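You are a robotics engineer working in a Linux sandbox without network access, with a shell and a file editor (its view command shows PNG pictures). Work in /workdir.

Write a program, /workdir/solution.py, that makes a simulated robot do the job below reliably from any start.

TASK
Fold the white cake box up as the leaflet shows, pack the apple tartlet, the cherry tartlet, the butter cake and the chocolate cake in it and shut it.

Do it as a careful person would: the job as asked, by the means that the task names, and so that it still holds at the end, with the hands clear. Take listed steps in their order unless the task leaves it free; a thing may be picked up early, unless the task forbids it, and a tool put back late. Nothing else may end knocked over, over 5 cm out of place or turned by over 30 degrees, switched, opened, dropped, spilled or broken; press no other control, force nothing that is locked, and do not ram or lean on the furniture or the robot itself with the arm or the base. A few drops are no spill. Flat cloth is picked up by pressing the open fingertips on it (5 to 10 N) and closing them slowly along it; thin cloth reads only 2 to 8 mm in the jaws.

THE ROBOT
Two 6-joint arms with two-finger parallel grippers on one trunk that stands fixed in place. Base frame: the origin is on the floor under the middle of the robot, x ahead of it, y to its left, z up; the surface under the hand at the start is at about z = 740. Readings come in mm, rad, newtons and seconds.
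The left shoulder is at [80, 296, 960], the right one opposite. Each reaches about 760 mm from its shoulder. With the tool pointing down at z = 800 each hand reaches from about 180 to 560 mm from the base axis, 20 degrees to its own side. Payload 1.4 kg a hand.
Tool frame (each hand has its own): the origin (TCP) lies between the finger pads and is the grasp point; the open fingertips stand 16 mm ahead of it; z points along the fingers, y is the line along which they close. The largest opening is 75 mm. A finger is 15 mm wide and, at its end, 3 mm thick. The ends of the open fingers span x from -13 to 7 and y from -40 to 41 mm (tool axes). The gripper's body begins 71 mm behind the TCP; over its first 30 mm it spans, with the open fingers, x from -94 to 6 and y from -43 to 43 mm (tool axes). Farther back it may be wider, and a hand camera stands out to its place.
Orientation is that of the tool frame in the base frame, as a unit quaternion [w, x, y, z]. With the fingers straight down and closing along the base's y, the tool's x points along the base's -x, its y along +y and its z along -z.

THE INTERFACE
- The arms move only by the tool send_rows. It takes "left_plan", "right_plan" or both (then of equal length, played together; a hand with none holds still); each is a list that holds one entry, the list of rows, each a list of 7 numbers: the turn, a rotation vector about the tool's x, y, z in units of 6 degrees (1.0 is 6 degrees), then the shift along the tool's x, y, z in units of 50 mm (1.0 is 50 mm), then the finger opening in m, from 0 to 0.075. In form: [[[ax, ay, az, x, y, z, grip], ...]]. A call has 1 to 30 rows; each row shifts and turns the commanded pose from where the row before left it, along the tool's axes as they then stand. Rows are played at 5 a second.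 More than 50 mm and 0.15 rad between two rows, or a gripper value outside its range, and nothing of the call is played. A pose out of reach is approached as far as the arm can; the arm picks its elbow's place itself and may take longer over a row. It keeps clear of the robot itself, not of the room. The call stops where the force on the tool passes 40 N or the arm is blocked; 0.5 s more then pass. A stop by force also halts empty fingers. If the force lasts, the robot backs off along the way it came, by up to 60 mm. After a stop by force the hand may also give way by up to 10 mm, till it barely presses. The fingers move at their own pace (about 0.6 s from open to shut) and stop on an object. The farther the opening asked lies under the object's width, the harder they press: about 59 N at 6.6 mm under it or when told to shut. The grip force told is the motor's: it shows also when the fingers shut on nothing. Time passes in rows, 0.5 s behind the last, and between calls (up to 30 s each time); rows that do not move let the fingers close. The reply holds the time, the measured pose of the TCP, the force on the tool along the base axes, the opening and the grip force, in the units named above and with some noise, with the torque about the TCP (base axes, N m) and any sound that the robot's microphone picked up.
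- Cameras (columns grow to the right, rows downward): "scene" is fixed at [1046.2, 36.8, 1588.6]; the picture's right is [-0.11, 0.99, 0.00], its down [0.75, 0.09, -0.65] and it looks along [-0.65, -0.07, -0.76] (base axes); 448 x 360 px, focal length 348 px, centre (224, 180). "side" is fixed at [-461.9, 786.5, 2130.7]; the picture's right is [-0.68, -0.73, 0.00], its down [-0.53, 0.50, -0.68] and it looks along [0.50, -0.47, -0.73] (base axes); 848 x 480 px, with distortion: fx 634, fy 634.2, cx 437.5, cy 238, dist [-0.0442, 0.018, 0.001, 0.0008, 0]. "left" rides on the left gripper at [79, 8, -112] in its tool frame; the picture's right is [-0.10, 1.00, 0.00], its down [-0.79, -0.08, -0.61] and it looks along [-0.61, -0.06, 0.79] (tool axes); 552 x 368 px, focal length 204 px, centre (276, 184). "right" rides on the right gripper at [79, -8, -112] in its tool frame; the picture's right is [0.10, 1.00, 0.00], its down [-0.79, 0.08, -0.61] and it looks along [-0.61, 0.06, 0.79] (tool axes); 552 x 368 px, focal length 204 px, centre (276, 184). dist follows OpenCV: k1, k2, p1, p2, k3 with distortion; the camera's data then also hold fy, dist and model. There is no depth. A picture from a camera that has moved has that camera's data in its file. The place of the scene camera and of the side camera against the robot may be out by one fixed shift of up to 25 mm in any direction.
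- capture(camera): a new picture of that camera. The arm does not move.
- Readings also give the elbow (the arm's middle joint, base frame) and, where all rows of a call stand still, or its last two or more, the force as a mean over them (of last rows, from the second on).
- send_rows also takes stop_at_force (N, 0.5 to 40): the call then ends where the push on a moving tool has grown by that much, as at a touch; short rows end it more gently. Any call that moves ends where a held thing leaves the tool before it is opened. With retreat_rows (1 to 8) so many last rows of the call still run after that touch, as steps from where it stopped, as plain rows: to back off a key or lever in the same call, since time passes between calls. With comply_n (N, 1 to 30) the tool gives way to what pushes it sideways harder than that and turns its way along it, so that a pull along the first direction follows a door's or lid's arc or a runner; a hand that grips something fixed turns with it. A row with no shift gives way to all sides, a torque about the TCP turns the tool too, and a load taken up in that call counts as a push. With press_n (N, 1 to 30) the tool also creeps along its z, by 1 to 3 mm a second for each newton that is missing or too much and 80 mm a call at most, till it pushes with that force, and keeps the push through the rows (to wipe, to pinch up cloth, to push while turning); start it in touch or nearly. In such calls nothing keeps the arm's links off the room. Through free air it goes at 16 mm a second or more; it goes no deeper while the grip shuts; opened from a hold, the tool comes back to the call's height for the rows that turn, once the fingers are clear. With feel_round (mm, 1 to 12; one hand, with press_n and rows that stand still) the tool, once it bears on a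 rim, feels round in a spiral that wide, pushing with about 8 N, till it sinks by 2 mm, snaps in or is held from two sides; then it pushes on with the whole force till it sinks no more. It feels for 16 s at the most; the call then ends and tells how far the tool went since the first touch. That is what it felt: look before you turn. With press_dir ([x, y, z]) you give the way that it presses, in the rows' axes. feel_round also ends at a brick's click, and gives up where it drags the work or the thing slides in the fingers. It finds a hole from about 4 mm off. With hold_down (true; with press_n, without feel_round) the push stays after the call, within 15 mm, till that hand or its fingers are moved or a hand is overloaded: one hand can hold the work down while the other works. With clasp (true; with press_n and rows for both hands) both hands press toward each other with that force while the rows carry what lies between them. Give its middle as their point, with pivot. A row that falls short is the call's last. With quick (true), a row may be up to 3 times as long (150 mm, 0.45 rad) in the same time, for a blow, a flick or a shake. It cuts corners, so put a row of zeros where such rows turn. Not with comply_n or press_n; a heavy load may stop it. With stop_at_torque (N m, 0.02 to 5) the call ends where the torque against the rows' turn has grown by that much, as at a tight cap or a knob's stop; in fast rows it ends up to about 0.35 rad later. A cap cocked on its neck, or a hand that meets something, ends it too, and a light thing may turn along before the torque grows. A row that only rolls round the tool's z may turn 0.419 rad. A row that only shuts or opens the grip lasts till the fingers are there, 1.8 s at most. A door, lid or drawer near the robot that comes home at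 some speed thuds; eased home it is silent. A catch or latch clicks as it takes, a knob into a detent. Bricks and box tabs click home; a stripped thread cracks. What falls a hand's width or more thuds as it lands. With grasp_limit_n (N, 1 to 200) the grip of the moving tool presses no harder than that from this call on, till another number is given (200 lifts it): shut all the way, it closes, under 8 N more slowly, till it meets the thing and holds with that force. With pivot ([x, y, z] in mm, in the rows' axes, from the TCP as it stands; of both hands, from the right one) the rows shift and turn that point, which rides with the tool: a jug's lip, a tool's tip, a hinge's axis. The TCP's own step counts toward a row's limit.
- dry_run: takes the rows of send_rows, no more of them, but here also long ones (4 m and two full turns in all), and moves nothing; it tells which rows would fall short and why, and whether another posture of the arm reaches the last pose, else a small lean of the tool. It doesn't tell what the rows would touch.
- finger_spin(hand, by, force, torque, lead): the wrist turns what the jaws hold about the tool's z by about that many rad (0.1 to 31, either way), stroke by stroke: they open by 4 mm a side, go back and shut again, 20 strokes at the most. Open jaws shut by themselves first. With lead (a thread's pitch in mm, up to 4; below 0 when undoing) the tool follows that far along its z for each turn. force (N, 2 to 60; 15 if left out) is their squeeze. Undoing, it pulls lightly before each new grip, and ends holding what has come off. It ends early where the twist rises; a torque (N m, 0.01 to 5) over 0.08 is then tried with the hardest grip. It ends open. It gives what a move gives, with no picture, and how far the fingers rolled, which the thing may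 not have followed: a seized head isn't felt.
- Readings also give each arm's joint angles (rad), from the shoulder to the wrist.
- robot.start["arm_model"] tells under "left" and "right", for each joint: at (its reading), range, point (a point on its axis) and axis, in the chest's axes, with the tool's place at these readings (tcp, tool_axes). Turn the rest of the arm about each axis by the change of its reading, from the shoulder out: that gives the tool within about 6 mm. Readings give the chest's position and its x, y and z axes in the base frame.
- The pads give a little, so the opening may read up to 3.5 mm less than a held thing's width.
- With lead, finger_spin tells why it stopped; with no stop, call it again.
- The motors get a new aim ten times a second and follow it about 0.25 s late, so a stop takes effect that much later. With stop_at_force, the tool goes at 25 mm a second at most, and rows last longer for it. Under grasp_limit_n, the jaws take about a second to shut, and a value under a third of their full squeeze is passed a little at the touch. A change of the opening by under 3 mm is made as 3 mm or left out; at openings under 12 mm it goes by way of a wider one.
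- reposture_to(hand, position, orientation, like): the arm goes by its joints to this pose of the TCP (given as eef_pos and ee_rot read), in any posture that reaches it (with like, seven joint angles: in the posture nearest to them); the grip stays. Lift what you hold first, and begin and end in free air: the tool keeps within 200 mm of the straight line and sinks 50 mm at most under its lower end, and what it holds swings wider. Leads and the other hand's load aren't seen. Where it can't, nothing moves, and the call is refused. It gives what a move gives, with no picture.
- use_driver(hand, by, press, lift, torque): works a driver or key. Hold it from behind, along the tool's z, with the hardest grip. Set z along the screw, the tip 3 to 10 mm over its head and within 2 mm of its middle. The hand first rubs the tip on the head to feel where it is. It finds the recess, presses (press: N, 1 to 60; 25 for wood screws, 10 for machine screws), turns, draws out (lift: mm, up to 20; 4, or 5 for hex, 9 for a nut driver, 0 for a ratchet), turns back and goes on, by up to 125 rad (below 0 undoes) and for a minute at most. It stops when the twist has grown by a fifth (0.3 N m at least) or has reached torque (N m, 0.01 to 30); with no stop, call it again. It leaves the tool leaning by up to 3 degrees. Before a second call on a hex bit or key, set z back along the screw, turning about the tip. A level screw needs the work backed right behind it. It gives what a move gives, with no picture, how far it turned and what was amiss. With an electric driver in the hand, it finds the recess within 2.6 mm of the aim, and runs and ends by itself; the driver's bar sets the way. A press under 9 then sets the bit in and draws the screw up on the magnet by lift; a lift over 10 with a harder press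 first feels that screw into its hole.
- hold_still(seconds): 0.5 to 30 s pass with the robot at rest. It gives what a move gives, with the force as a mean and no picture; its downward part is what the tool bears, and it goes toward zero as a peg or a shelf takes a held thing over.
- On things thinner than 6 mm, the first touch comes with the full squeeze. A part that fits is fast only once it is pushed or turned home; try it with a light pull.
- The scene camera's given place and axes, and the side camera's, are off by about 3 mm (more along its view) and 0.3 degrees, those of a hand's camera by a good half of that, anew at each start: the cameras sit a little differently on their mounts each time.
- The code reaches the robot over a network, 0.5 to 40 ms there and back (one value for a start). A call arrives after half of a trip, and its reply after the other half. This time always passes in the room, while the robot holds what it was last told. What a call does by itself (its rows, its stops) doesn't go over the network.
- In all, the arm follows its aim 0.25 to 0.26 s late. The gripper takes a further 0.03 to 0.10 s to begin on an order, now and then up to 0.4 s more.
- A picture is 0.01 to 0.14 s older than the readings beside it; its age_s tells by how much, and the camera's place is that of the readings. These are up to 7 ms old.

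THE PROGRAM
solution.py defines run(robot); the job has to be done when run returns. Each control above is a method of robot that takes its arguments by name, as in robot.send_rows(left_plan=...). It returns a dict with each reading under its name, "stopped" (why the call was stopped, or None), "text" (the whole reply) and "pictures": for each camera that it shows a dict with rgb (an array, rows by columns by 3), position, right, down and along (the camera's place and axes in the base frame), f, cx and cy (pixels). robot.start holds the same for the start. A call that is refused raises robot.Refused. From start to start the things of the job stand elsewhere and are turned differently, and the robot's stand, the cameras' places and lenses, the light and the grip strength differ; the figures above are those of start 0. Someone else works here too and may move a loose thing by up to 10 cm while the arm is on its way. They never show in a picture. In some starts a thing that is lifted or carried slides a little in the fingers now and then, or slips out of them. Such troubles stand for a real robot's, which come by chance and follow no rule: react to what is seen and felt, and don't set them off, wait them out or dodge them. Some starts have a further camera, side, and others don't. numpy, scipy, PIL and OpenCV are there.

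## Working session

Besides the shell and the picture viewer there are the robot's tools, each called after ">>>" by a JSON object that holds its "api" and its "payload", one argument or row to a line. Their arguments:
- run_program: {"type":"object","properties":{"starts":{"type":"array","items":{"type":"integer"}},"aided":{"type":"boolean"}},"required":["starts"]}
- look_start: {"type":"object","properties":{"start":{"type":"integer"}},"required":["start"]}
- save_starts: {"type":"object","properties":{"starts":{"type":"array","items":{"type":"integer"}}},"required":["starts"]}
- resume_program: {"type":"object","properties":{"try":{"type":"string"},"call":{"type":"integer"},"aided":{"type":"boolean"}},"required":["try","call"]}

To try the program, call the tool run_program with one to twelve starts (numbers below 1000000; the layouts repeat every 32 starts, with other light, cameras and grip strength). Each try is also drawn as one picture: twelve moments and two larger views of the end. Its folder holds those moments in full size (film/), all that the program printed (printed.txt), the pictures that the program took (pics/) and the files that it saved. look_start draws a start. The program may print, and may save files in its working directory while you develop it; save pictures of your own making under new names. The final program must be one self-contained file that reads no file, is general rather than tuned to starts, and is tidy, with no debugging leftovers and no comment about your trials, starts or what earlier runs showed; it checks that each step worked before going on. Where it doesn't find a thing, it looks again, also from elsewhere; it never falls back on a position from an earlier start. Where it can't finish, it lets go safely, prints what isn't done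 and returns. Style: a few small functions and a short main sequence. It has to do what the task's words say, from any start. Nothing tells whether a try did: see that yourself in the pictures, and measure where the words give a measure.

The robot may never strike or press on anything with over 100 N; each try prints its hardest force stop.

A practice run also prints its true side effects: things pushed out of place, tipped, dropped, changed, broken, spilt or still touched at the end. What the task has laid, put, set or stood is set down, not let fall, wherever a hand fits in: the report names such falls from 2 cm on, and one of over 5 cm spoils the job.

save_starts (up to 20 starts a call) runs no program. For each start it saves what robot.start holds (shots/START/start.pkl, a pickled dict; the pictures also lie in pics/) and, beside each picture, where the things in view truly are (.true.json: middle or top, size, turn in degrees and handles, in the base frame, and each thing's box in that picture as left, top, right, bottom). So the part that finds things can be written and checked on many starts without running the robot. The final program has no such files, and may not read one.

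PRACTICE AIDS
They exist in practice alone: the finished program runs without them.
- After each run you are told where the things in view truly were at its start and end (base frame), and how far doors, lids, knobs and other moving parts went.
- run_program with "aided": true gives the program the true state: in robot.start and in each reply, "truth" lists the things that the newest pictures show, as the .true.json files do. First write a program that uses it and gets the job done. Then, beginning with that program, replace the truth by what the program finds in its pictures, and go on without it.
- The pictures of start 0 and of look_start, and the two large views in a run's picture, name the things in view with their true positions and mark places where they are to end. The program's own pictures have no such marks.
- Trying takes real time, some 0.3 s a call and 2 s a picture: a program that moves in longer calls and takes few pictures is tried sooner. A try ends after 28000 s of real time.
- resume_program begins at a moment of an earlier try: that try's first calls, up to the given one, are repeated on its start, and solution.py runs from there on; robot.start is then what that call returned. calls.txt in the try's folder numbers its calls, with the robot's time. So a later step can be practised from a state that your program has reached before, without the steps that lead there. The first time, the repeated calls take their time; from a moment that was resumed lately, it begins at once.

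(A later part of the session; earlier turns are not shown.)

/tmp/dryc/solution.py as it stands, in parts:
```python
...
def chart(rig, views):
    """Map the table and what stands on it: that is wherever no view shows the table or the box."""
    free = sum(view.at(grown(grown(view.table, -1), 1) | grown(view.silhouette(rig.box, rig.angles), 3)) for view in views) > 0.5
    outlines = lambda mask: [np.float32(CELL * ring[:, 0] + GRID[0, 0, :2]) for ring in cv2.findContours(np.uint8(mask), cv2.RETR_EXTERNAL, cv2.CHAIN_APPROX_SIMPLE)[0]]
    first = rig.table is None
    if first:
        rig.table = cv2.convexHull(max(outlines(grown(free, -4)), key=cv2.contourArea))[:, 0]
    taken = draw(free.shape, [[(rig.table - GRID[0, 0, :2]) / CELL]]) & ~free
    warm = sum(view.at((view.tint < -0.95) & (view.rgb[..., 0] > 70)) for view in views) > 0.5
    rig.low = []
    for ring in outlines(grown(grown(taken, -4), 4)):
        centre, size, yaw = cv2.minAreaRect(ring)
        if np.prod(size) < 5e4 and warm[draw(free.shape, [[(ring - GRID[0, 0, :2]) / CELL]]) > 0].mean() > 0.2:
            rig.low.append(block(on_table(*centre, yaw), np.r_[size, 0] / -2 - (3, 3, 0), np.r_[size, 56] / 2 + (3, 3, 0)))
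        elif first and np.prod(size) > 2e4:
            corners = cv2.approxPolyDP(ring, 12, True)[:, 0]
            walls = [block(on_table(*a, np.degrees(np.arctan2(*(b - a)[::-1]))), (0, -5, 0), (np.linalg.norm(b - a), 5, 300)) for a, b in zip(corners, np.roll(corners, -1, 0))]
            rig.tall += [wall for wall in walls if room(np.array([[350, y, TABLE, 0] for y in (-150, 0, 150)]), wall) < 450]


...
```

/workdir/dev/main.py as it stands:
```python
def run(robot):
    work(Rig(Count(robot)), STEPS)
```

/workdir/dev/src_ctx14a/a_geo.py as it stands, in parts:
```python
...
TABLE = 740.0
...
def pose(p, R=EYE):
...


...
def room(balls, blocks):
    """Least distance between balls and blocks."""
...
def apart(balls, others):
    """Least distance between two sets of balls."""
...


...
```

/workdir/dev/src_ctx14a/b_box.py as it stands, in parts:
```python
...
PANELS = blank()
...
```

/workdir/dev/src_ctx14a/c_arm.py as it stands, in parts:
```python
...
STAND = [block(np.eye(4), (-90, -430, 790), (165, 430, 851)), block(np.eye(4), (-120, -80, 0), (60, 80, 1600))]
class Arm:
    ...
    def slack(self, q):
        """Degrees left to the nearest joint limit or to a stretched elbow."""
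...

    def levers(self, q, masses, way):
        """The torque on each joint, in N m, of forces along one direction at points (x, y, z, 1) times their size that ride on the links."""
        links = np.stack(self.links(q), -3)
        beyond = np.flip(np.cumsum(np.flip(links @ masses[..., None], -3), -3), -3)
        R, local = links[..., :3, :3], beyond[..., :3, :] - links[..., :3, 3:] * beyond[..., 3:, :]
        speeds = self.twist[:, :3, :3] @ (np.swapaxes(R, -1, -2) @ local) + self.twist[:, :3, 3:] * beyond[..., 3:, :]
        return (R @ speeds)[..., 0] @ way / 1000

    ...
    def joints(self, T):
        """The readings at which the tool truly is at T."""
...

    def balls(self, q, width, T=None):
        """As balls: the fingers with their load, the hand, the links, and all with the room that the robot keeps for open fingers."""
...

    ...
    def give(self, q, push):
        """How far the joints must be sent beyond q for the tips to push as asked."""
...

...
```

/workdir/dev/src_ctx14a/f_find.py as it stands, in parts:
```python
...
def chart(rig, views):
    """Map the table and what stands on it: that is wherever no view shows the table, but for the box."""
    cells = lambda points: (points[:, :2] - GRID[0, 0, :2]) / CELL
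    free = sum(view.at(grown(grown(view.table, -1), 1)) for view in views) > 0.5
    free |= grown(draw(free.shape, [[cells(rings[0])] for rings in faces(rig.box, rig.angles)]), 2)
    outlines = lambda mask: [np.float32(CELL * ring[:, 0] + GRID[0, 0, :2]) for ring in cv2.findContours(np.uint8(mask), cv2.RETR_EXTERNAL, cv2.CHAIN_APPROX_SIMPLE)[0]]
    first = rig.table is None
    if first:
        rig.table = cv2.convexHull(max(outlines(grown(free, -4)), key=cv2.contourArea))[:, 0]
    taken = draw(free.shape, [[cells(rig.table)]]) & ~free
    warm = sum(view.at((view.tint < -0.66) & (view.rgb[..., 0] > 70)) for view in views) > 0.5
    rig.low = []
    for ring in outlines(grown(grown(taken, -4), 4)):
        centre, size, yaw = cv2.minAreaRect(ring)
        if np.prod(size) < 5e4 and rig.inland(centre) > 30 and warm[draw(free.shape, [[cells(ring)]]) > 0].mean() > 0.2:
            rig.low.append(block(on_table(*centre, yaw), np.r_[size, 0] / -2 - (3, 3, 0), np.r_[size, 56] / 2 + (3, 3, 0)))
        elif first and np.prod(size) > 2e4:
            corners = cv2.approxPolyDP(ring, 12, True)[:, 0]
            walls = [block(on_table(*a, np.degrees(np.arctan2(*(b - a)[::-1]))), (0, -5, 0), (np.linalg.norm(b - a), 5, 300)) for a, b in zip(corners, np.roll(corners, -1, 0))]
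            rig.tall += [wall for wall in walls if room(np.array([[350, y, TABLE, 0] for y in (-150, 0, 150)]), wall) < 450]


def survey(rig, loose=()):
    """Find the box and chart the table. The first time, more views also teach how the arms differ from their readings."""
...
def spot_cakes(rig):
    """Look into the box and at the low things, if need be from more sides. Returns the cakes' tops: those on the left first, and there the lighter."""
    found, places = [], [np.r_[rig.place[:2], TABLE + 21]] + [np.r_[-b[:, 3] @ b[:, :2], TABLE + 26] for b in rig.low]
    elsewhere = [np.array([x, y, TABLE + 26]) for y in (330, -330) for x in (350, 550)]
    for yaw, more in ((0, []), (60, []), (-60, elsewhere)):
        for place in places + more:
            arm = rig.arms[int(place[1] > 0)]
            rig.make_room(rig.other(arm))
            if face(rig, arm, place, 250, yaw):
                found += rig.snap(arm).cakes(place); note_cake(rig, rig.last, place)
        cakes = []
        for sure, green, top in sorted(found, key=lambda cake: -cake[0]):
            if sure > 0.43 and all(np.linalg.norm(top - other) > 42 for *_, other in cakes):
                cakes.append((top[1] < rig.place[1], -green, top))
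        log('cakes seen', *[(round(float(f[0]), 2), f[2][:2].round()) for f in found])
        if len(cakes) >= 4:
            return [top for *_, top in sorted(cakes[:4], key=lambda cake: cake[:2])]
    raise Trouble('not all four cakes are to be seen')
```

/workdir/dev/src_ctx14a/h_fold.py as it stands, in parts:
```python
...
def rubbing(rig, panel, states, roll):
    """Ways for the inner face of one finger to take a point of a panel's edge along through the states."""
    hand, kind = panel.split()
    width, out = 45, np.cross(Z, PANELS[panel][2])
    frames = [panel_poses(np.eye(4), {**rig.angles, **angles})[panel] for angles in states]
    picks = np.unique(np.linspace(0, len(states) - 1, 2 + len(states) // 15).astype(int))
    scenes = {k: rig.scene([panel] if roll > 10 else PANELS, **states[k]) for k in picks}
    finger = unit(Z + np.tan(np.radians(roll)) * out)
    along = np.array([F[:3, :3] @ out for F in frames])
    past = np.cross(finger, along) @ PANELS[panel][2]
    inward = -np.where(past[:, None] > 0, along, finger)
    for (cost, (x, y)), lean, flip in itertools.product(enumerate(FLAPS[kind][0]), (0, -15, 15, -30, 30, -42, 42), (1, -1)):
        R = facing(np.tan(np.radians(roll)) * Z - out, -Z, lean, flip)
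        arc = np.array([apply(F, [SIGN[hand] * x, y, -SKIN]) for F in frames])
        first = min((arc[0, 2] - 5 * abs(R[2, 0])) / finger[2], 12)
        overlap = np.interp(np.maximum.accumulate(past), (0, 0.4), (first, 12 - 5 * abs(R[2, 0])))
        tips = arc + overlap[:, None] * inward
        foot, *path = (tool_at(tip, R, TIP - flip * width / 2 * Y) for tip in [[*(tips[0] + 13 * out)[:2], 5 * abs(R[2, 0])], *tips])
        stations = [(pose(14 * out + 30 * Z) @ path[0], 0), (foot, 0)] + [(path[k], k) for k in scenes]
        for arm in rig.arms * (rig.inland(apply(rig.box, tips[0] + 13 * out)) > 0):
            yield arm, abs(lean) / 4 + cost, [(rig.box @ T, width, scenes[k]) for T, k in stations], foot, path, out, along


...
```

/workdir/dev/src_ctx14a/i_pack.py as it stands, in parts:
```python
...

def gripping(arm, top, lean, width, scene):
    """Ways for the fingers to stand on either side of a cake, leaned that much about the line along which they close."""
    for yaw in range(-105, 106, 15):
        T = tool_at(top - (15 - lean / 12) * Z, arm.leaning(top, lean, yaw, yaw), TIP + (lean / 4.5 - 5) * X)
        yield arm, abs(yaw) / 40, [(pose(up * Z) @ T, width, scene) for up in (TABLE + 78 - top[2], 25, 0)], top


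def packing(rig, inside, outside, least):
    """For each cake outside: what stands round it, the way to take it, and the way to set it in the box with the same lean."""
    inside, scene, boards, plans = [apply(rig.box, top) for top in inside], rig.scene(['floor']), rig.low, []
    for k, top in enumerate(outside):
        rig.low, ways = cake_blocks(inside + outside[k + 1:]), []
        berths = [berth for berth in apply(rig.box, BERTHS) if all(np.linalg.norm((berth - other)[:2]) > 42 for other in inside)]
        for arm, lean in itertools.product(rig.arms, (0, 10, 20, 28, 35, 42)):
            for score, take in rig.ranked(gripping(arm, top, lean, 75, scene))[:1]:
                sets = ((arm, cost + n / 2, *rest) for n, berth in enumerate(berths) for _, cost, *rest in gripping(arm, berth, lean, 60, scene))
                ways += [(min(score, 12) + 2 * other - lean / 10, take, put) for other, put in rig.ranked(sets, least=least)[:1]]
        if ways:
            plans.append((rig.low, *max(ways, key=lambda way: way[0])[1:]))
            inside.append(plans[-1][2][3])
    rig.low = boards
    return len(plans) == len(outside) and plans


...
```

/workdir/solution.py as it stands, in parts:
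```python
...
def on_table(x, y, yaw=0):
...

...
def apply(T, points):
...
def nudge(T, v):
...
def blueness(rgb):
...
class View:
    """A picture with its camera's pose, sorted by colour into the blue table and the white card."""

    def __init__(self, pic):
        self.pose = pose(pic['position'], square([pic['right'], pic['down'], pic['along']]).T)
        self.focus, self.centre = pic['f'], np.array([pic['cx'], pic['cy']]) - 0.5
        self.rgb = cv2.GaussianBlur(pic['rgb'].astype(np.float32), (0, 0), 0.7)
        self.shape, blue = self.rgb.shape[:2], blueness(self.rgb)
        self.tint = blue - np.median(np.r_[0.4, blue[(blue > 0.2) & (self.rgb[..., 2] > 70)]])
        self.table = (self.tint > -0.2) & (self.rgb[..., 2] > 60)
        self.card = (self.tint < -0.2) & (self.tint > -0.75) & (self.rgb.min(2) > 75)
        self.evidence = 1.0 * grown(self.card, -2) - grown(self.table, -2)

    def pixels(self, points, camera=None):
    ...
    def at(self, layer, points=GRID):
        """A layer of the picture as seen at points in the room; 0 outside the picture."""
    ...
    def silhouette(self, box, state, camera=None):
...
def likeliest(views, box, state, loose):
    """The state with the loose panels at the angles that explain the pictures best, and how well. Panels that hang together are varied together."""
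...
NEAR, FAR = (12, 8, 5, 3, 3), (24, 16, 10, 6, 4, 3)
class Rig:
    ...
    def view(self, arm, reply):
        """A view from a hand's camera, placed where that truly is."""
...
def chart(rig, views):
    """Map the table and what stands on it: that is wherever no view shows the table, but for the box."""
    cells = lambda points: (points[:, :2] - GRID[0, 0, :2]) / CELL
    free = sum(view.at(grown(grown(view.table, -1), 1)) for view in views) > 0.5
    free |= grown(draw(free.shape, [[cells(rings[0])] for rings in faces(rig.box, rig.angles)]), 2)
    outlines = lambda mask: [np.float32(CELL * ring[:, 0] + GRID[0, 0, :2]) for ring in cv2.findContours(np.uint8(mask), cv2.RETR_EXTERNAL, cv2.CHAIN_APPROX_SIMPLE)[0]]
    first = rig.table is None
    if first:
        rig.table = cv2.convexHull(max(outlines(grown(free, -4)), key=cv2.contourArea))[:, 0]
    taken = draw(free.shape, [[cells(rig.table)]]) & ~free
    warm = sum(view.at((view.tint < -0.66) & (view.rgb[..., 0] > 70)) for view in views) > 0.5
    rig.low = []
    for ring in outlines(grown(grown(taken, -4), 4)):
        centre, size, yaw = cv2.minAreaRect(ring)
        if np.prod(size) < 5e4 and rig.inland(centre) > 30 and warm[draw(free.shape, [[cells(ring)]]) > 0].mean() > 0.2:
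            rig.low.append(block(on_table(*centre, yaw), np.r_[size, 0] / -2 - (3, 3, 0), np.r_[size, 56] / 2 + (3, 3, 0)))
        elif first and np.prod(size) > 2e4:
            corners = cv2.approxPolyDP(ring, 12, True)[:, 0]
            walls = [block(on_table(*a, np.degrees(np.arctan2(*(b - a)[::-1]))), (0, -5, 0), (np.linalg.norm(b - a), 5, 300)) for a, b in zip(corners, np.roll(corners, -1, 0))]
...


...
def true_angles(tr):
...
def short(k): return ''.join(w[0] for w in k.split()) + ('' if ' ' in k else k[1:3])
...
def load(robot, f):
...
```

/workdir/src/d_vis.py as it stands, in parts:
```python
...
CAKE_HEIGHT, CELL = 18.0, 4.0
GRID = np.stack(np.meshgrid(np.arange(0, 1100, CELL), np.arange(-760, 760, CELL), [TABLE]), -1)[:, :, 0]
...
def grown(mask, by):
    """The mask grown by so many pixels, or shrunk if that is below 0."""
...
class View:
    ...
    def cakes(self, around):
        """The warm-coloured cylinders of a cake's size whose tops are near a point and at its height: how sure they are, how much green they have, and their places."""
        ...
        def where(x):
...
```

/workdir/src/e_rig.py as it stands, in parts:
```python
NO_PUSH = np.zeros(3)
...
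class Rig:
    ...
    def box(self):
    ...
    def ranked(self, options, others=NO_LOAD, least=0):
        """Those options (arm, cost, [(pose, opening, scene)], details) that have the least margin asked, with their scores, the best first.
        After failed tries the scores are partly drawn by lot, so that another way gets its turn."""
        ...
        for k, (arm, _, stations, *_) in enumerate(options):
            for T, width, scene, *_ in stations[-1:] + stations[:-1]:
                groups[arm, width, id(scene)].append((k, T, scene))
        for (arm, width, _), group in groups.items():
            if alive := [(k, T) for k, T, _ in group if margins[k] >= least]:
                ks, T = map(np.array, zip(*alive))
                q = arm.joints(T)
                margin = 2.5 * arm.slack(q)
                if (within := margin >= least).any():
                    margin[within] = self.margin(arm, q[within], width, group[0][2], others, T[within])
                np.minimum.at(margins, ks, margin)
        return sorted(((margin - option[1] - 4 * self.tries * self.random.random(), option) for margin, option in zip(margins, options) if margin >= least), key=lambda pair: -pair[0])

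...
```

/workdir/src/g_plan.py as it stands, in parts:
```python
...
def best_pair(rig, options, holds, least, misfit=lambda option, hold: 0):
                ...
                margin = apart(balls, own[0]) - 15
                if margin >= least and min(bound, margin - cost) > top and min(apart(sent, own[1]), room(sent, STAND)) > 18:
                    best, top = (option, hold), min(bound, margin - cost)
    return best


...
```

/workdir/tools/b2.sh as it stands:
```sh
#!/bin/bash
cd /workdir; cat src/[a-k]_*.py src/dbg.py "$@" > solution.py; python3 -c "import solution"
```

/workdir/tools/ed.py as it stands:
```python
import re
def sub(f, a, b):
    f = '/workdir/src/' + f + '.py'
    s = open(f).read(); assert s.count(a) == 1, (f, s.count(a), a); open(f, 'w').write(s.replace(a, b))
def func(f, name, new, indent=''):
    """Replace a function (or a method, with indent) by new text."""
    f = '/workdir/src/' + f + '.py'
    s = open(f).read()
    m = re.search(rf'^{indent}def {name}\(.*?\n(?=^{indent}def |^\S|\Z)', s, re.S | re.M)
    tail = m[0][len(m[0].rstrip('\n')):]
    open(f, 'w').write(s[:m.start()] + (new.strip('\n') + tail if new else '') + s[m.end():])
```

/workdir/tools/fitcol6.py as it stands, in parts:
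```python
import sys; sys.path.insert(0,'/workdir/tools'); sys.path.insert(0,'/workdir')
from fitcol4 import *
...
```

```bash
cd /workdir && python3 - <<'E'
import sys; sys.path.insert(0,'/workdir/tools')
from ed import *
sub('c_arm', "return (R @ speeds)[..., 0] @ way / 1000", "return ((R @ speeds)[..., 0] @ np.asarray(way)[..., None])[..., 0] / 1000")
sub('e_rig', '''            for T, width, scene, *_ in stations[-1:] + stations[:-1]:
                groups[arm, width, id(scene)].append((k, T, scene))
        for (arm, width, _), group in groups.items():
            if alive := [(k, T) for k, T, _ in group if margins[k] >= least]:
                ks, T = map(np.array, zip(*alive))
                q = arm.joints(T)
                margin = 2.5 * arm.slack(q)
                if (within := margin >= least).any():
                    margin[within] = self.margin(arm, q[within], width, group[0][2], others, T[within])
''', '''            for T, width, scene, *push in stations[-1:] + stations[:-1]:
                groups[arm, width, id(scene)].append((k, T, push[0] if push else NO_PUSH, scene))
        for (arm, width, _), group in groups.items():
            if alive := [member[:3] for member in group if margins[member[0]] >= least]:
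                ks, T, pushes = map(np.array, zip(*alive))
                q = arm.joints(T)
                margin = 2.5 * arm.slack(q)
                if (within := margin >= least).any():
                    margin[within] = self.margin(arm, q[within], width, group[0][3], others, T[within])
                if (within := (margin >= least) & pushes.any(1)).any():
                    sent = arm.balls(q[within] + arm.give(q[within], pushes[within]), 0)[3]
                    margin[within] = np.minimum(margin[within], 3 * (room(sent, STAND) - 14))
''')
sub('e_rig', "Those options (arm, cost, [(pose, opening, scene)], details)", "Those options (arm, cost, [(pose, opening, scene, perhaps a push)], details)")
sub('g_plan', "and min(apart(sent, own[1]), room(sent, STAND)) > 18:", "and apart(sent, own[1]) > 18:")
sub('h_fold', '''        stations = [(pose(14 * out + 30 * Z) @ path[0], 0), (foot, 0)] + [(path[k], k) for k in scenes]''',
 '''        stations = [(pose(14 * out + 30 * Z) @ path[0], 0, NO_PUSH), (foot, 0, -5 * Z)] + [(path[k], k, pushes[k]) for k in scenes]''')
sub('h_fold', "[(rig.box @ T, width, scenes[k]) for T, k in stations], foot", "[(rig.box @ T, width, scenes[k], rig.box[:3, :3] @ push) for T, k, push in stations], foot")
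sub('h_fold', "    inward = -np.where(past[:, None] > 0, along, finger)\n", "    inward, pushes = -np.where(past[:, None] > 0, along, finger), 5 * np.cross(PANELS[panel][2], along) if roll > 10 else -7 * along\n")
sub('i_pack', "def gripping(arm, top, lean, width, scene):", "def gripping(arm, top, lean, width, scene, press=0):")
sub('i_pack', "[(pose(up * Z) @ T, width, scene) for up in (TABLE + 78 - top[2], 25, 0)], top", "[(pose(up * Z) @ T, width, scene, -press * (up == 0) * Z) for up in (TABLE + 78 - top[2], 25, 0)], top")
sub('i_pack', "gripping(arm, top, lean, 75, scene))", "gripping(arm, top, lean, 75, scene, 10))")
sub('f_find', '''    rig.low = []
    for ring in''', '''    before, rig.low = rig.low, []
    for ring in''')
sub('f_find', '''TABLE, 0] for y in (-150, 0, 150)]), wall) < 450]
''', '''TABLE, 0] for y in (-150, 0, 150)]), wall) < 450]
    hidden = np.c_[GRID[grown(taken, -2)], np.zeros(grown(taken, -2).sum())][:, None] + [0, 0, 14, 0]
    rig.low += [low for low in before if np.sum((room(hidden, low) < 0) & (room(hidden, rig.low) > 0)) * CELL ** 2 > 1.5 * low[0, 4] * low[1, 4]]
''')
sub('f_find', '"""Map the table and what stands on it: that is wherever no view shows the table, but for the box."""', '"""Map the table and what stands on it: that is wherever no view shows the table, but for the box. What is hidden now stays on the map."""')
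sub('f_find', "((0, []), (60, []), (-60, elsewhere))", "((0, []), (60, elsewhere), (-60, []))")
sub('f_find', '''        if len(cakes) >= 4:
            return [top for *_, top in sorted(cakes[:4], key=lambda cake: cake[:2])]
''', '''        if len(cakes) >= 4:
            return [top for *_, top in sorted(cakes[:4], key=lambda cake: cake[:2])]
        places += [top for *_, top in cakes if cdist([top], places).min() > 70]
''')
E
tools/b2.sh dev/main.py; python3 tools/lows.py 058 057 | cut -c1-200
```

```text
start112 6 024:15(169x80),5(152x98) 392:7(174x100),10(178x102) 404:7(171x101),9(179x102) 416:7(171x98),8(177x101) 428:7(171x101),9(179x99)
start145 5 024:10(189x105),12(182x81) 449:5(184x104),6(184x97) 464:5(186x103),5(183x98) 477:4(187x105),6(184x97) 489:2(193x105),5(182x98),419(241x106)
start178 6 023:5(158x95),17(162x90) 316:4(183x103),16(175x97) 373:5(182x102),16(176x97) 428:4(177x102),17(173x96) 486:9(182x98),18(173x96)
start211 3 025:9(166x91),6(167x98) 434:6(177x99),1(180x99) 599:5(178x100),2(178x98)
start245 4 023:11(156x92),6(171x101) 057:6(183x100),8(173x99) 421:22(184x136),6(175x103) 433:30(192x150),6(177x102) 445:21(187x135),6(177x102)
start278 4 023:11(174x97),8(184x87) 484:8(188x108),13(183x100) 639:9(184x105),12(182x101)
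start314 4 024:10(171x79),3(171x97) 398:4(179x101),6(185x100) 560:4(180x100),6(184x99)
start348 2 023:17(157x99),12(174x66) 231:28(186x118),19(174x99) 328:32(189x99),19(172x100) 391:29(194x97),19(180x100) 425:31(192x98),22(171x103)
start383 5 025:8(165x93),5(164x89) 102:3(182x97),12(181x101) 126:2(182x97),12(182x100) 374:2(182x95),11(183x99) 409:3(182x96),10(181x100)
start386 1 024:6(162x86),9(167x61) 275:5(176x102),7(177x93) 468:5(178x103),6(178x95) 617:4(177x102),7(179x98) 682:3(178x102),7(179x99)
_start46 2 025:11(129x92),4(167x73) 307:21(179x97),14(175x100) 379:21(180x102),12(180x100) 430:19(176x103),11(180x101) 473:21(180x101),11(180x101)
_start79 3 023:10(175x83),4(170x90) 305:9(182x102),5(174x94) 488:8(182x98),7(179x99) 500:7(182x97),6(178x102) 515:10(183x99),8(178x98)
start416 4 023:18(147x91),13(181x91) 071:11(183x103),14(180x102) 287:11(178x103),15(182x99) 302:9(180x103),14(180x101) 315:10(176x101),15(180x100)
start453 4 023:8(174x74),12(171x95) 150:18(184x107),10(184x103) 207:16(185x106),9(184x102) 510:19(182x107),9(186x104) 589:19(182x108),8(183x101)
start494 3 029:12(139x99),6(171x80) 296:15(185x104),13(177x102) 319:16(188x106),13(177x102) 344:15(185x106),13(178x103) 367:16(186x105),12(177x102)
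start527 6 023:8(182x94),3(178x94) 107:5(184x106),5(182x110) 173:4(185x105),3(180x103) 549:5(187x107),8(186x106) 634:5(187x107),8(186x106)
start562 8 024:6(161x94),17(164x96) 137:6(181x101),18(173x97) 463:4(179x102),13(178x96) 630:4(178x101),12(177x96)
start596 4 024:7(179x96),22(140x104) 289:10(186x106),3(181x103) 437:609(102x74),389(185x121),6(190x106),3(180x103) 604:10(183x104),3(182x103)
start629 3 026:10(152x95),5(176x102) 422:8(176x101),10(152x95) 464:7(177x101),10(152x95) 518:399(105x74),8(173x101),10(152x95) 565:8(175x104),399(105x74),10(152x95)
start663 5 023:11(170x100),5(158x93),413(253x130) 119:19(187x104),9(176x102),428(220x113) 138:19(188x104),8(175x102) 157:19(187x104),10(175x102),432(196x104) 285:19(187x104),11(174x102),443(176x109)
start696 2 024:8(179x86),10(161x97) 369:8(185x105),11(182x98) 479:544(90x66),342(196x121),9(187x107),12(180x97) 652:9(186x103),13(183x97)
start729 4 024:3(178x98),4(183x100) 469:5(185x106),4(183x100) 621:7(182x107),4(181x100)
start764 2 023:14(162x102),14(179x58) 449:222(130x83),32(194x110),18(177x102) 630:31(193x102),18(178x104)
start799 4 026:8(168x96),6(161x96) 486:375(77x53),3(188x103),11(182x101) 659:4(182x101),11(184x100)
```

```bash
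cd /workdir && (python3 tools/dry.py > /tmp/dry.txt 2>&1 &) ; tools/V 058_start527 107 173 200 | cut -c1-200; grep -n "not as exp" -B12 runs/058_start527/log.txt | tail -14 | tools/F 250 | cut -c1-250
```

```text
plan move [359 79 -99.] [400 100 -98.9]
 look110 154 154 252 [0.4 -0.7 0.1 0 -0.1 -0 ] rfe:1~2/0 
 114 slid off [1.4 -4.1 -3 ] [-0.4 0.2 -0.6] F [2.5 -5.3 13.3] w 69.9 0.6 | [388 90 741 -98 0.] ls=11.2 rs=14.0
 look118 220 228 304 [11.9 0.4 1.6 -0 -0.3 0.3] 
plan bend the right side ('right', 0.0) ('left', (5.5))
 look120 180 182 262 [-0.2 -0.1 0.9 0 -0.2 0 ] 
 look123 134 137 279 [-1.1 2.5 2.5 0.1 -0 -0.1] 
 felt 0.2
 126 edge off [-1.8 -1.8 1.7] [-0.3 0.4 0.1] F [4.1 -0.2 0.4] w 45.1 2.0 | [388 90 741 -98 0.] ls=11.2 rs=14.0
 at 56.0 force 4.3 lag -0.7
 at 88.0 force 4.3 lag -0.6
 at 112.0 force 4.3 lag -0.3
 at 132.0 force 4.1 lag -0.4
 at 156.0 force 6.4 lag 3.5
 132 bent 8.5 off [4.7 -1.5 5.8] [-0.2 -1.1 0.1] F [4.7 -1.4 9.7] w 44.8 0.0 | [389 91 741 -98 0.] ls=11.2 rbe=-13.3 rfe=-13.3 rs=141.1
 137 set off [1.5 -4.3 0.1] [-0.2 -0.3 0.4] F [0.7 -0.1 -0.9] w 44.8 0.0 | [389 91 742 -98 0.] ls=11.2 rbe=-6.5 rfe=-6.5 rs=84.1
 inspect left 32.6
 look142 65 66 173 [-1.9 -0.9 -0.9 0 -0.4 0.7] rs:21~8/84 rfe:-16~3/-6 rbe:5~8/-6 
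 inspect right 21.9
 look147 140 143 271 [-1.5 -0 0.5 0.1 0.1 -0 ] rs:12~8/84 rfe:-10~8/-6 rbe:-40~8/-6 
 inspect left 17.7
 look151 136 141 228 [-0.7 -1.1 -2.1 -0.1 0.3 -0.2] rs:13~2/84 rfe:-10~8/0 rbe:-40~8/-6 
TROUBLE only 12.7
STEP bend right side 351.9
plan bend the right side ('right', 0.0) ('left', (5.4))
 look153 138 143 258 [0.3 -0 1.2 -0 -0 -0 ] rs:13~2/84 rfe:-1~3/-6 rbe:-43~4/-6 
 look156 88 100 319 [0.7 -0.2 1.1 0.1 -0.1 -0.1] rs:13~2/84 rfe:-1~3/-6 rbe:-43~4/-6 BELIED
TROUBLE the box is not as expected
 look162 326 334 356 [2 -0.2 1.7 0.1 -0.5 0.2] rs:104~7/84 ls:11~1/11 rfe:-4~7/-6 rbe:-12~3/-6 lfe:0~2/0 lbe:2~2/0 
 look164 90 92 107 [-0.7 -0 -0.3 0 0.2 -0 ] rs:102~6/0 rfe:-4~7/-6 rbe:-12~2/0 
 look169 203 217 296 [0 2.4 2.1 -0 0.3 -0.4] rs:84~1/84 ls:10~3/11 rfe:-7~1/-6 rbe:-2~2/-6 lfe:0~5/0 lbe:3~2/0 
 look171 179 197 221 [0.1 -0.6 -0.7 0.1 -0 -0 ] ls:10~2/11 lfe:0~5/0 lbe:2~2/0 
survey [390.8 93.2 -98.2] [389 91 742 -98 0.] low 2 tall 6
STEP bend left side 420.6
--
318- 593 over off [1.1 2.8 -0.8] [0.6 -0.2 -0.1] F [-3.2 0.9 -0.5] w 45.4 3.5 | [419 14 741 -22 0.] bac=40.2 fro=89.4 inn=89.2 lbe=89.1 lfe=89.6 ls=91.6 rbe=91.3 rfe=89.6 rs=91.6 top=89.9
319- 595 set off [-1.1 1.5 1.7] [0.7 0.1 -0.4] F [-0.9 0.4 3.6] w 45.4 4.3 | [419 14 741 -22 0.] bac=40.2 fro=89.4 inn=89.2 lbe=89.1 lfe=89.6 ls=91.6 rbe=91.3 rfe=89.6 rs=91.6 top=89.9
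320- 597 left off [-0.1 2.6 -4.5] [0.4 0.1 -0.2] F [-0.3 -0.3 -0.7] w 60.5 0.0 | [419 14 741 -22 0.] bac=40.2 fro=89.4 inn=89.2 lbe=89.1 lfe=89.6 ls=91.6 rbe=91.3 rfe=89.6 rs=91.6 top=89.9
321- cakes [('appl', array([-36., 33., 12.]), 0), ('cher', array([32., -28., 12.]), 0), ('butt', array([-43., -179., 17.]), 0), ('choc', array([37., -149., 17.]), 0)]
322-plan pack right [320 -133 766.] [35 31 21.] lean 10.0
323- cake off [-9 -1.5 0 ]
324- cake off [1.5 0 0 ]
325- felt top -1.8
326- 605 round off [-1.6 -0.1 -0.2] [0.1 0.1 0.1] F [-0.9 -0.6 0.8] w 74.5 0.0 | [419 14 741 -22 0.] fro=89.4 inn=89.2 lbe=89.1 lfe=89.6 ls=91.6 lw=96.2 rfe=89.6 rs=91.6 top=89.9
327- 607 gripped off [-1.8 -0.7 -1.1] [-0.1 0.2 0 ] F [-1.3 -1.1 1.2] w 44.0 4.5 | [419 14 741 -22 0.] fro=89.4 inn=89.2 lbe=89.1 lfe=89.6 ls=91.6 lw=96.2 rfe=89.6 rs=91.6 top=89.9
328- 609 lifted off [-1 1.2 0.5] [-0 0.1 0.2] F [-0.5 -0.6 -1.1] w 44.0 4.4 | [419 14 741 -22 0.] fla=61.6 fro=89.4 inn=89.2 lfe=89.6 ls=91.6 lw=96.2 rfe=89.6 rs=91.6 top=89.9
329- look611 25 30 240 none
330:TROUBLE the box is not as expected
```

```bash
cd /workdir && python3 tools/lk.py 058_start527 142 147 151 162 | cut -c1-200
```

```text
142 [389.  91. 742. -98.   0.] rbe=-6.5 rfe=-6.5 rs=84.1 | est ls=10.0 rbe=5.0 rfe=-16.0 rs=21.0
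147 [389.  91. 742. -98.   0.] ls=11.2 rbe=-6.5 rfe=-6.5 rs=84.1 | est ls=10.0 rbe=-40.0 rfe=-10.0 rs=12.0
151 [389.  91. 742. -98.   0.] ls=11.2 rbe=-6.5 rs=84.1 | est ls=10.4 rbe=-40.0 rfe=-10.0 rs=15.0
162 [389.  91. 742. -98.   0.] ls=11.2 rbe=-6.5 rfe=-6.5 rs=84.1 | est ls=10.6 rbe=-16.0 rs=102.0
```

View /workdir/view/a.png

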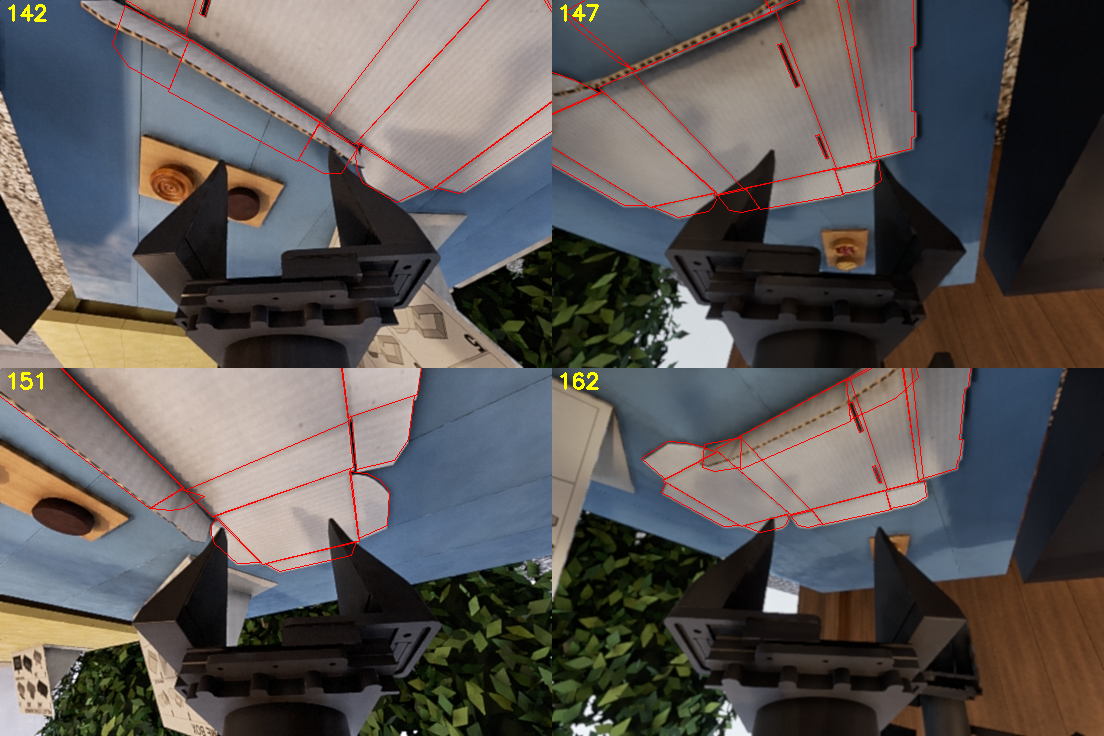

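```bash
cd /workdir && cat > tools/colstats.py <<'E'
import os; os.environ['OMP_NUM_THREADS'] = os.environ['OPENBLAS_NUM_THREADS'] = '1'
import sys, pickle, glob; sys.path.insert(0,'/workdir')
import numpy as np, cv2
from solution import *
cv2.setNumThreads(0)
out = []
for f in [f for r in sys.argv[1:] for f in sorted(glob.glob(f'/workdir/runs/{r}_start*/look*.pkl'))[::2]]:
    d = pickle.load(open(f, 'rb')); v = View(d['pic'])
    fit = v.fit(d['C'], d['S'], d['angles'], d['free'], NEAR)
    if not fit: continue
    C, ang = nudge(d['C'], fit[0]), fit[2]
    if max([abs(ang.get(k, 0) - a) for k, a in true_angles(d['truth']).items()], default=0) > 7: continue
    sil = v.silhouette(np.eye(4), ang, C) > 0
    uv = np.stack(np.meshgrid(np.arange(v.shape[1]), np.arange(v.shape[0])), -1); ray = np.dstack([(uv - v.centre) / v.focus, np.ones(v.shape)]) @ C[:3, :3].T
    P = C[:3, 3] + ray * (-C[2, 3] / np.minimum(ray[..., 2], -1e-3))[..., None]; Pb = apply(on_table(*d['place']), P)
    ok = (Pb[..., 0] > 290) & (Pb[..., 0] < 620) & (np.abs(Pb[..., 1]) < 400) & (ray[..., 2] < 0)
    ok[150:, 110:450] = False
    card = grown(sil, -4); card[150:, 110:450] = False
    table = grown(sil, 30) & ~grown(sil, 4) & ok
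    rng = np.random.default_rng(0); pick = lambda m: v.rgb[m][rng.integers(0, m.sum(), 600)] if m.sum() > 300 else None
    out.append(dict(f=f, cam=float(d['pic']['f']), card=pick(card), table=pick(table), all=v.rgb[::6, ::6].reshape(-1, 3).astype(np.float16)))
pickle.dump(out, open('/tmp/col.pkl', 'wb')); print(len(out))
E
time python3 tools/colstats.py 058 057 053; cat /tmp/dry.txt | cut -c1-120
```

```text
1174
0: ok sim 1199s cpu 19s moves 8
1: ok sim 1126s cpu 19s moves 7
2: ok sim 1130s cpu 23s moves 7
3: ok sim 1132s cpu 27s moves 8
4: ok sim 1211s cpu 32s moves 11
5: ok sim 1162s cpu 29s moves 8
6: ok sim 1111s cpu 26s moves 6
7: ok sim 1167s cpu 29s moves 8
8: ok sim 1150s cpu 27s moves 8
9: ok sim 1132s cpu 31s moves 8
10: ok sim 1128s cpu 31s moves 7
11: ok sim 1152s cpu 23s moves 6
12: ok sim 1125s cpu 33s moves 8
13: ok sim 1125s cpu 26s moves 6
14: ok sim 1135s cpu 21s moves 6
15: ok sim 1163s cpu 27s moves 8
16: ok sim 1150s cpu 33s moves 8
17: ok sim 1144s cpu 34s moves 8
real	3m55.311s
user	2m24.138s
sys	0m1.242s
```

```bash
cd /workdir; cat /tmp/dry.txt | cut -c1-120 | tail -15; cat > /tmp/t.py <<'E'
import sys, pickle; sys.path.insert(0,'/workdir')
import numpy as np, collections
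from solution import blueness
D = pickle.load(open('/tmp/col.pkl','rb'))
by = collections.defaultdict(lambda: [[], []])
for d in D:
    k = d['f'].split('/')[3], round(d['cam'], 1)
    for i, n in enumerate(('card', 'table')):
        if d[n] is not None:
            p = d[n]; p = p[p.min(1) > 75] if i == 0 else p[p[:, 2] > 60]
            by[k][i].append(blueness(p))
for k, (c, t) in sorted(by.items())[::2]:
    c, t = np.concatenate(c), np.concatenate(t)
    print(k[0][-8:], 'card', np.percentile(c, (10, 50, 90, 98)).round(2), 'table', np.percentile(t, (5, 15, 50, 90)).round(2))
E
python3 /tmp/t.py
```

```text
17: ok sim 1144s cpu 34s moves 8
18: ok sim 1208s cpu 28s moves 7
19: ok sim 1094s cpu 32s moves 6
20: ok sim 1106s cpu 28s moves 6
21: ok sim 1127s cpu 18s moves 6
22: ok sim 1168s cpu 25s moves 12
23: ok sim 1128s cpu 18s moves 6
24: ok sim 1179s cpu 19s moves 7
25: ok sim 1181s cpu 69s moves 8
26: ok sim 1105s cpu 17s moves 6
27: ok sim 1144s cpu 22s moves 8
28: ok sim 1139s cpu 18s moves 6
29: ok sim 1160s cpu 27s moves 8
30: ok sim 1147s cpu 19s moves 7
31: ok sim 1190s cpu 39s moves 10
3_start1 card [-0.1 -0.1 -0.   0. ] table [0.1 0.2 0.3 0.4]
_start11 card [-0.1 -0.   0.   0. ] table [0.4 0.4 0.5 0.5]
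_start13 card [0.  0.  0.1 0.1] table [0.5 0.5 0.5 0.6]
3_start3 card [-0.1 -0.   0.1  0.1] table [0.3 0.4 0.5 0.6]
3_start6 card [-0.2 -0.1 -0.1 -0.1] table [0.2 0.3 0.3 0.4]
3_start8 card [-0.1  0.   0.   0.1] table [0.4 0.4 0.5 0.6]
start112 card [-0.2 -0.1 -0.1 -0. ] table [0.2 0.3 0.3 0.4]
start178 card [-0.1  0.   0.1  0.1] table [0.3 0.4 0.5 0.6]
start245 card [-0.2 -0.1  0.   0.1] table [0.3 0.3 0.4 0.6]
start314 card [-0.1 -0.   0.1  0.1] table [0.4 0.4 0.5 0.6]
start383 card [-0.1 -0.   0.   0.2] table [0.3 0.3 0.4 0.6]
_start46 card [-0.1 -0.  -0.   0.1] table [0.3 0.4 0.4 0.5]
start416 card [-0.   0.   0.1  0.1] table [0.3 0.4 0.5 0.6]
start494 card [-0.1 -0.   0.1  0.1] table [0.2 0.3 0.4 0.6]
start562 card [-0.   0.   0.   0.1] table [0.4 0.4 0.5 0.5]
start629 card [-0.2 -0.1  0.1  0.1] table [0.2 0.2 0.4 0.6]
start696 card [-0.1 -0.1 -0.   0. ] table [0.3 0.3 0.4 0.5]
start764 card [-0.1 -0.1  0.   0.1] table [0.3 0.3 0.4 0.5]
```

```bash
cd /workdir && cat > /tmp/t.py <<'E'
import sys, pickle; sys.path.insert(0,'/workdir')
import numpy as np, collections
from solution import blueness
np.set_printoptions(precision=2)
D = [d for d in pickle.load(open('/tmp/col.pkl','rb')) if d['card'] is not None and d['table'] is not None]
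for d in D:
    a = d['all'].astype(np.float32); d['b'] = blueness(a); d['a'] = a
    d['med'] = np.median(np.r_[0.4, d['b'][(d['b'] > 0.2) & (a[:, 2] > 70)]])
    d['c'] = blueness(d['card'][d['card'].min(1) > 75]); d['t'] = blueness(d['table'][(d['table'][:, 2] > 60) & (blueness(d['table']) > 0)])
    d['white'] = np.median(np.r_[0, d['b'][(np.abs(d['b']) < 0.22) & (a.min(1) > 120)]])
D = [d for d in D if len(d['c']) > 100 and len(d['t']) > 100]
def ev(name, thr, gap=0):
    e = np.array([[np.mean(d['c'] > thr(d) + gap), np.mean(d['t'] < thr(d) - gap)] for d in D])
    print(f'{name:34s} card->table mean {100*e[:,0].mean():.2f} >10%: {(e[:,0]>.1).sum():3d} >25%: {(e[:,0]>.25).sum():2d} | table->card mean {100*e[:,1].mean():.2f} >10%: {(e[:,1]>.1).sum():3d} >25%: {(e[:,1]>.25).sum():2d}')
print(len(D))
ev('now', lambda d: d['med'] - 0.2)
for t in (0.12, 0.16, 0.2): ev(f'abs {t}', lambda d: t)
for k in (0.35, 0.4, 0.45, 0.5): ev(f'{k}*med', lambda d: k * d['med'])
for k in (0.4, 0.45, 0.5, 0.55): ev(f'mix {k}', lambda d: d['white'] + k * (d['med'] - d['white']))
for k in (0.16, 0.2, 0.24): ev(f'white+{k}', lambda d: d['white'] + k)
for k in (0.18, 0.22): ev(f'min(now, white+{k})', lambda d: min(d['med'] - 0.17, d['white'] + k))
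for g in (0.03, 0.05): ev(f'mix .47 gap {g}', lambda d: d['white'] + .47 * (d['med'] - d['white']), g)
E
python3 /tmp/t.py
```

```text
1162
now                                card->table mean 0.09 >10%:   2 >25%:  2 | table->card mean 2.60 >10%:  89 >25%: 28
abs 0.12                           card->table mean 1.67 >10%:  74 >25%: 13 | table->card mean 0.75 >10%:  24 >25%:  6
abs 0.16                           card->table mean 0.59 >10%:  15 >25%:  4 | table->card mean 1.43 >10%:  45 >25%: 18
abs 0.2                            card->table mean 0.16 >10%:   4 >25%:  0 | table->card mean 2.84 >10%:  97 >25%: 44
0.35*med                           card->table mean 0.33 >10%:  11 >25%:  2 | table->card mean 0.90 >10%:  27 >25%:  8
0.4*med                            card->table mean 0.18 >10%:   4 >25%:  2 | table->card mean 1.21 >10%:  40 >25%: 11
0.45*med                           card->table mean 0.12 >10%:   3 >25%:  0 | table->card mean 1.62 >10%:  53 >25%: 17
0.5*med                            card->table mean 0.09 >10%:   2 >25%:  0 | table->card mean 2.17 >10%:  69 >25%: 26
mix 0.4                            card->table mean 0.35 >10%:  11 >25%:  3 | table->card mean 0.58 >10%:  17 >25%:  3
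mix 0.45                           card->table mean 0.17 >10%:   3 >25%:  2 | table->card mean 0.87 >10%:  30 >25%:  8
mix 0.5                            card->table mean 0.11 >10%:   3 >25%:  2 | table->card mean 1.25 >10%:  40 >25%: 11
mix 0.55                           card->table mean 0.09 >10%:   2 >25%:  0 | table->card mean 1.83 >10%:  57 >25%: 20
white+0.16                         card->table mean 0.97 >10%:  39 >25%:  6 | table->card mean 0.42 >10%:  13 >25%:  1
white+0.2                          card->table mean 0.44 >10%:  17 >25%:  1 | table->card mean 0.77 >10%:  20 >25%:  7
white+0.24                         card->table mean 0.17 >10%:   5 >25%:  0 | table->card mean 1.53 >10%:  49 >25%: 16
min(now, white+0.18)               card->table mean 0.66 >10%:  25 >25%:  4 | table->card mean 0.49 >10%:  16 >25%:  2
min(now, white+0.22)               card->table mean 0.28 >10%:   8 >25%:  1 | table->card mean 0.91 >10%:  32 >25%:  6
mix .47 gap 0.03                   card->table mean 0.10 >10%:   3 >25%:  0 | table->card mean 0.62 >10%:  17 >25%:  5
mix .47 gap 0.05                   card->table mean 0.08 >10%:   2 >25%:  0 | table->card mean 0.43 >10%:  15 >25%:  1
```

```bash
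cd /workdir && cp solution.py /tmp/old_solution.py && python3 - <<'E'
import sys; sys.path.insert(0,'/workdir/tools')
from ed import *
sub('d_vis', '''        self.tint = blue - np.median(np.r_[0.4, blue[(blue > 0.2) & (self.rgb[..., 2] > 70)]])
        self.table = (self.tint > -0.2) & (self.rgb[..., 2] > 60)
        self.card = (self.tint < -0.2) & (self.tint > -0.75) & (self.rgb.min(2) > 75)
        self.evidence = 1.0 * grown(self.card, -2) - grown(self.table, -2)
''', '''        table = np.median(np.r_[0.4, blue[(blue > 0.2) & (self.rgb[..., 2] > 70)]])
        white = np.median(np.r_[0, blue[(np.abs(blue) < 0.22) & (self.rgb.min(2) > 120)]])
        self.table, self.warm = (blue > 0.55 * table + 0.45 * white) & (self.rgb[..., 2] > 60), (blue < table - 0.66) & (self.rgb[..., 0] > 70)
        card = (blue < 0.37 * table + 0.63 * white) & (blue > table - 0.75) & (self.rgb.min(2) > 75)
        self.evidence = 1.0 * grown(card, -2) - grown(self.table, -2)
''')
sub('d_vis', "sorted by colour into the blue table and the white card.", "sorted by colour into the blue table, the white card, and warm-coloured things.")
sub('f_find', "view.at((view.tint < -0.95) & (view.rgb[..., 0] > 70))" if False else "view.at((view.tint < -0.66) & (view.rgb[..., 0] > 70))", "view.at(view.warm)")
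E
tools/b2.sh dev/main.py; grep -n "\.tint\|\.card" src/*.py; cat > tools/likeval.py <<'E'
import os; os.environ['OMP_NUM_THREADS'] = os.environ['OPENBLAS_NUM_THREADS'] = '1'
import sys, pickle, glob; sys.path.insert(0,'/workdir'); sys.path.insert(0,'/tmp')
import numpy as np, cv2, solution as S, old_solution as O
cv2.setNumThreads(0)
from multiprocessing import Pool
def one(f):
    d = pickle.load(open(f, 'rb')); ta = S.true_angles(d['truth'])
    loose = [k for k, v in d['free'].items() if v == 8 and k in ta]
    if not loose: return
    out = []
    for M in (O, S):
        v = M.View(d['pic']); v.pose = d['C']
        a, _ = M.likeliest([v], np.eye(4), {**d['angles'], **ta}, loose)
        out.append(max(abs(a[k] - ta[k]) for k in loose))
    return f[14:], loose, out
if __name__ == '__main__':
    fs = [f for r in sys.argv[1:] for f in sorted(glob.glob(f'/workdir/runs/{r}_start*/look*.pkl'))]
    with Pool(2) as p: rows = [r for r in p.map(one, fs, 20) if r]
    e = np.array([r[2] for r in rows]); print(len(e), 'over 15:', (e > 15).sum(0), 'over 30:', (e > 30).sum(0))
    for r in rows:
        if r[2][1] > 25: print(r[0], [S.short(k) for k in r[1]], np.round(r[2]))
E
time python3 tools/likeval.py 058 057
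```

```text
493 over 15: [37 30] over 30: [27 18]
058_start453/look500.pkl ['bac', 'fla'] [40. 40.]
058_start453/look502.pkl ['fla'] [38. 44.]
058_start453/look754.pkl ['fla', 'lid'] [ 0. 93.]
058_start527/look723.pkl ['fla', 'lid'] [105. 108.]
058_start562/look589.pkl ['fla', 'lid'] [43. 43.]
058_start562/look620.pkl ['bac', 'fla', 'lid'] [35. 32.]
058_start663/look336.pkl ['lbe'] [132. 132.]
058_start663/look360.pkl ['lbe'] [132. 132.]
058_start663/look381.pkl ['lbe'] [132. 132.]
058_start663/look403.pkl ['lbe'] [132. 132.]
058_start696/look116.pkl ['ls', 'lfe', 'lbe'] [58. 58.]
057_start178/look371.pkl ['inn'] [54. 54.]
057_start178/look482.pkl ['top', 'inn'] [49. 49.]
057_start211/look587.pkl ['bac', 'fla', 'lid'] [50. 38.]
057_start314/look390.pkl ['fla'] [45. 45.]
057_start348/look318.pkl ['fro', 'top', 'inn'] [44. 44.]
057_start386/look600.pkl ['lid'] [72. 72.]
057_start386/look734.pkl ['fla', 'lid'] [44. 44.]
057_start46/look420.pkl ['fro', 'top', 'inn'] [28. 28.]
real	3m15.056s
user	6m4.202s
sys	0m2.767s
```

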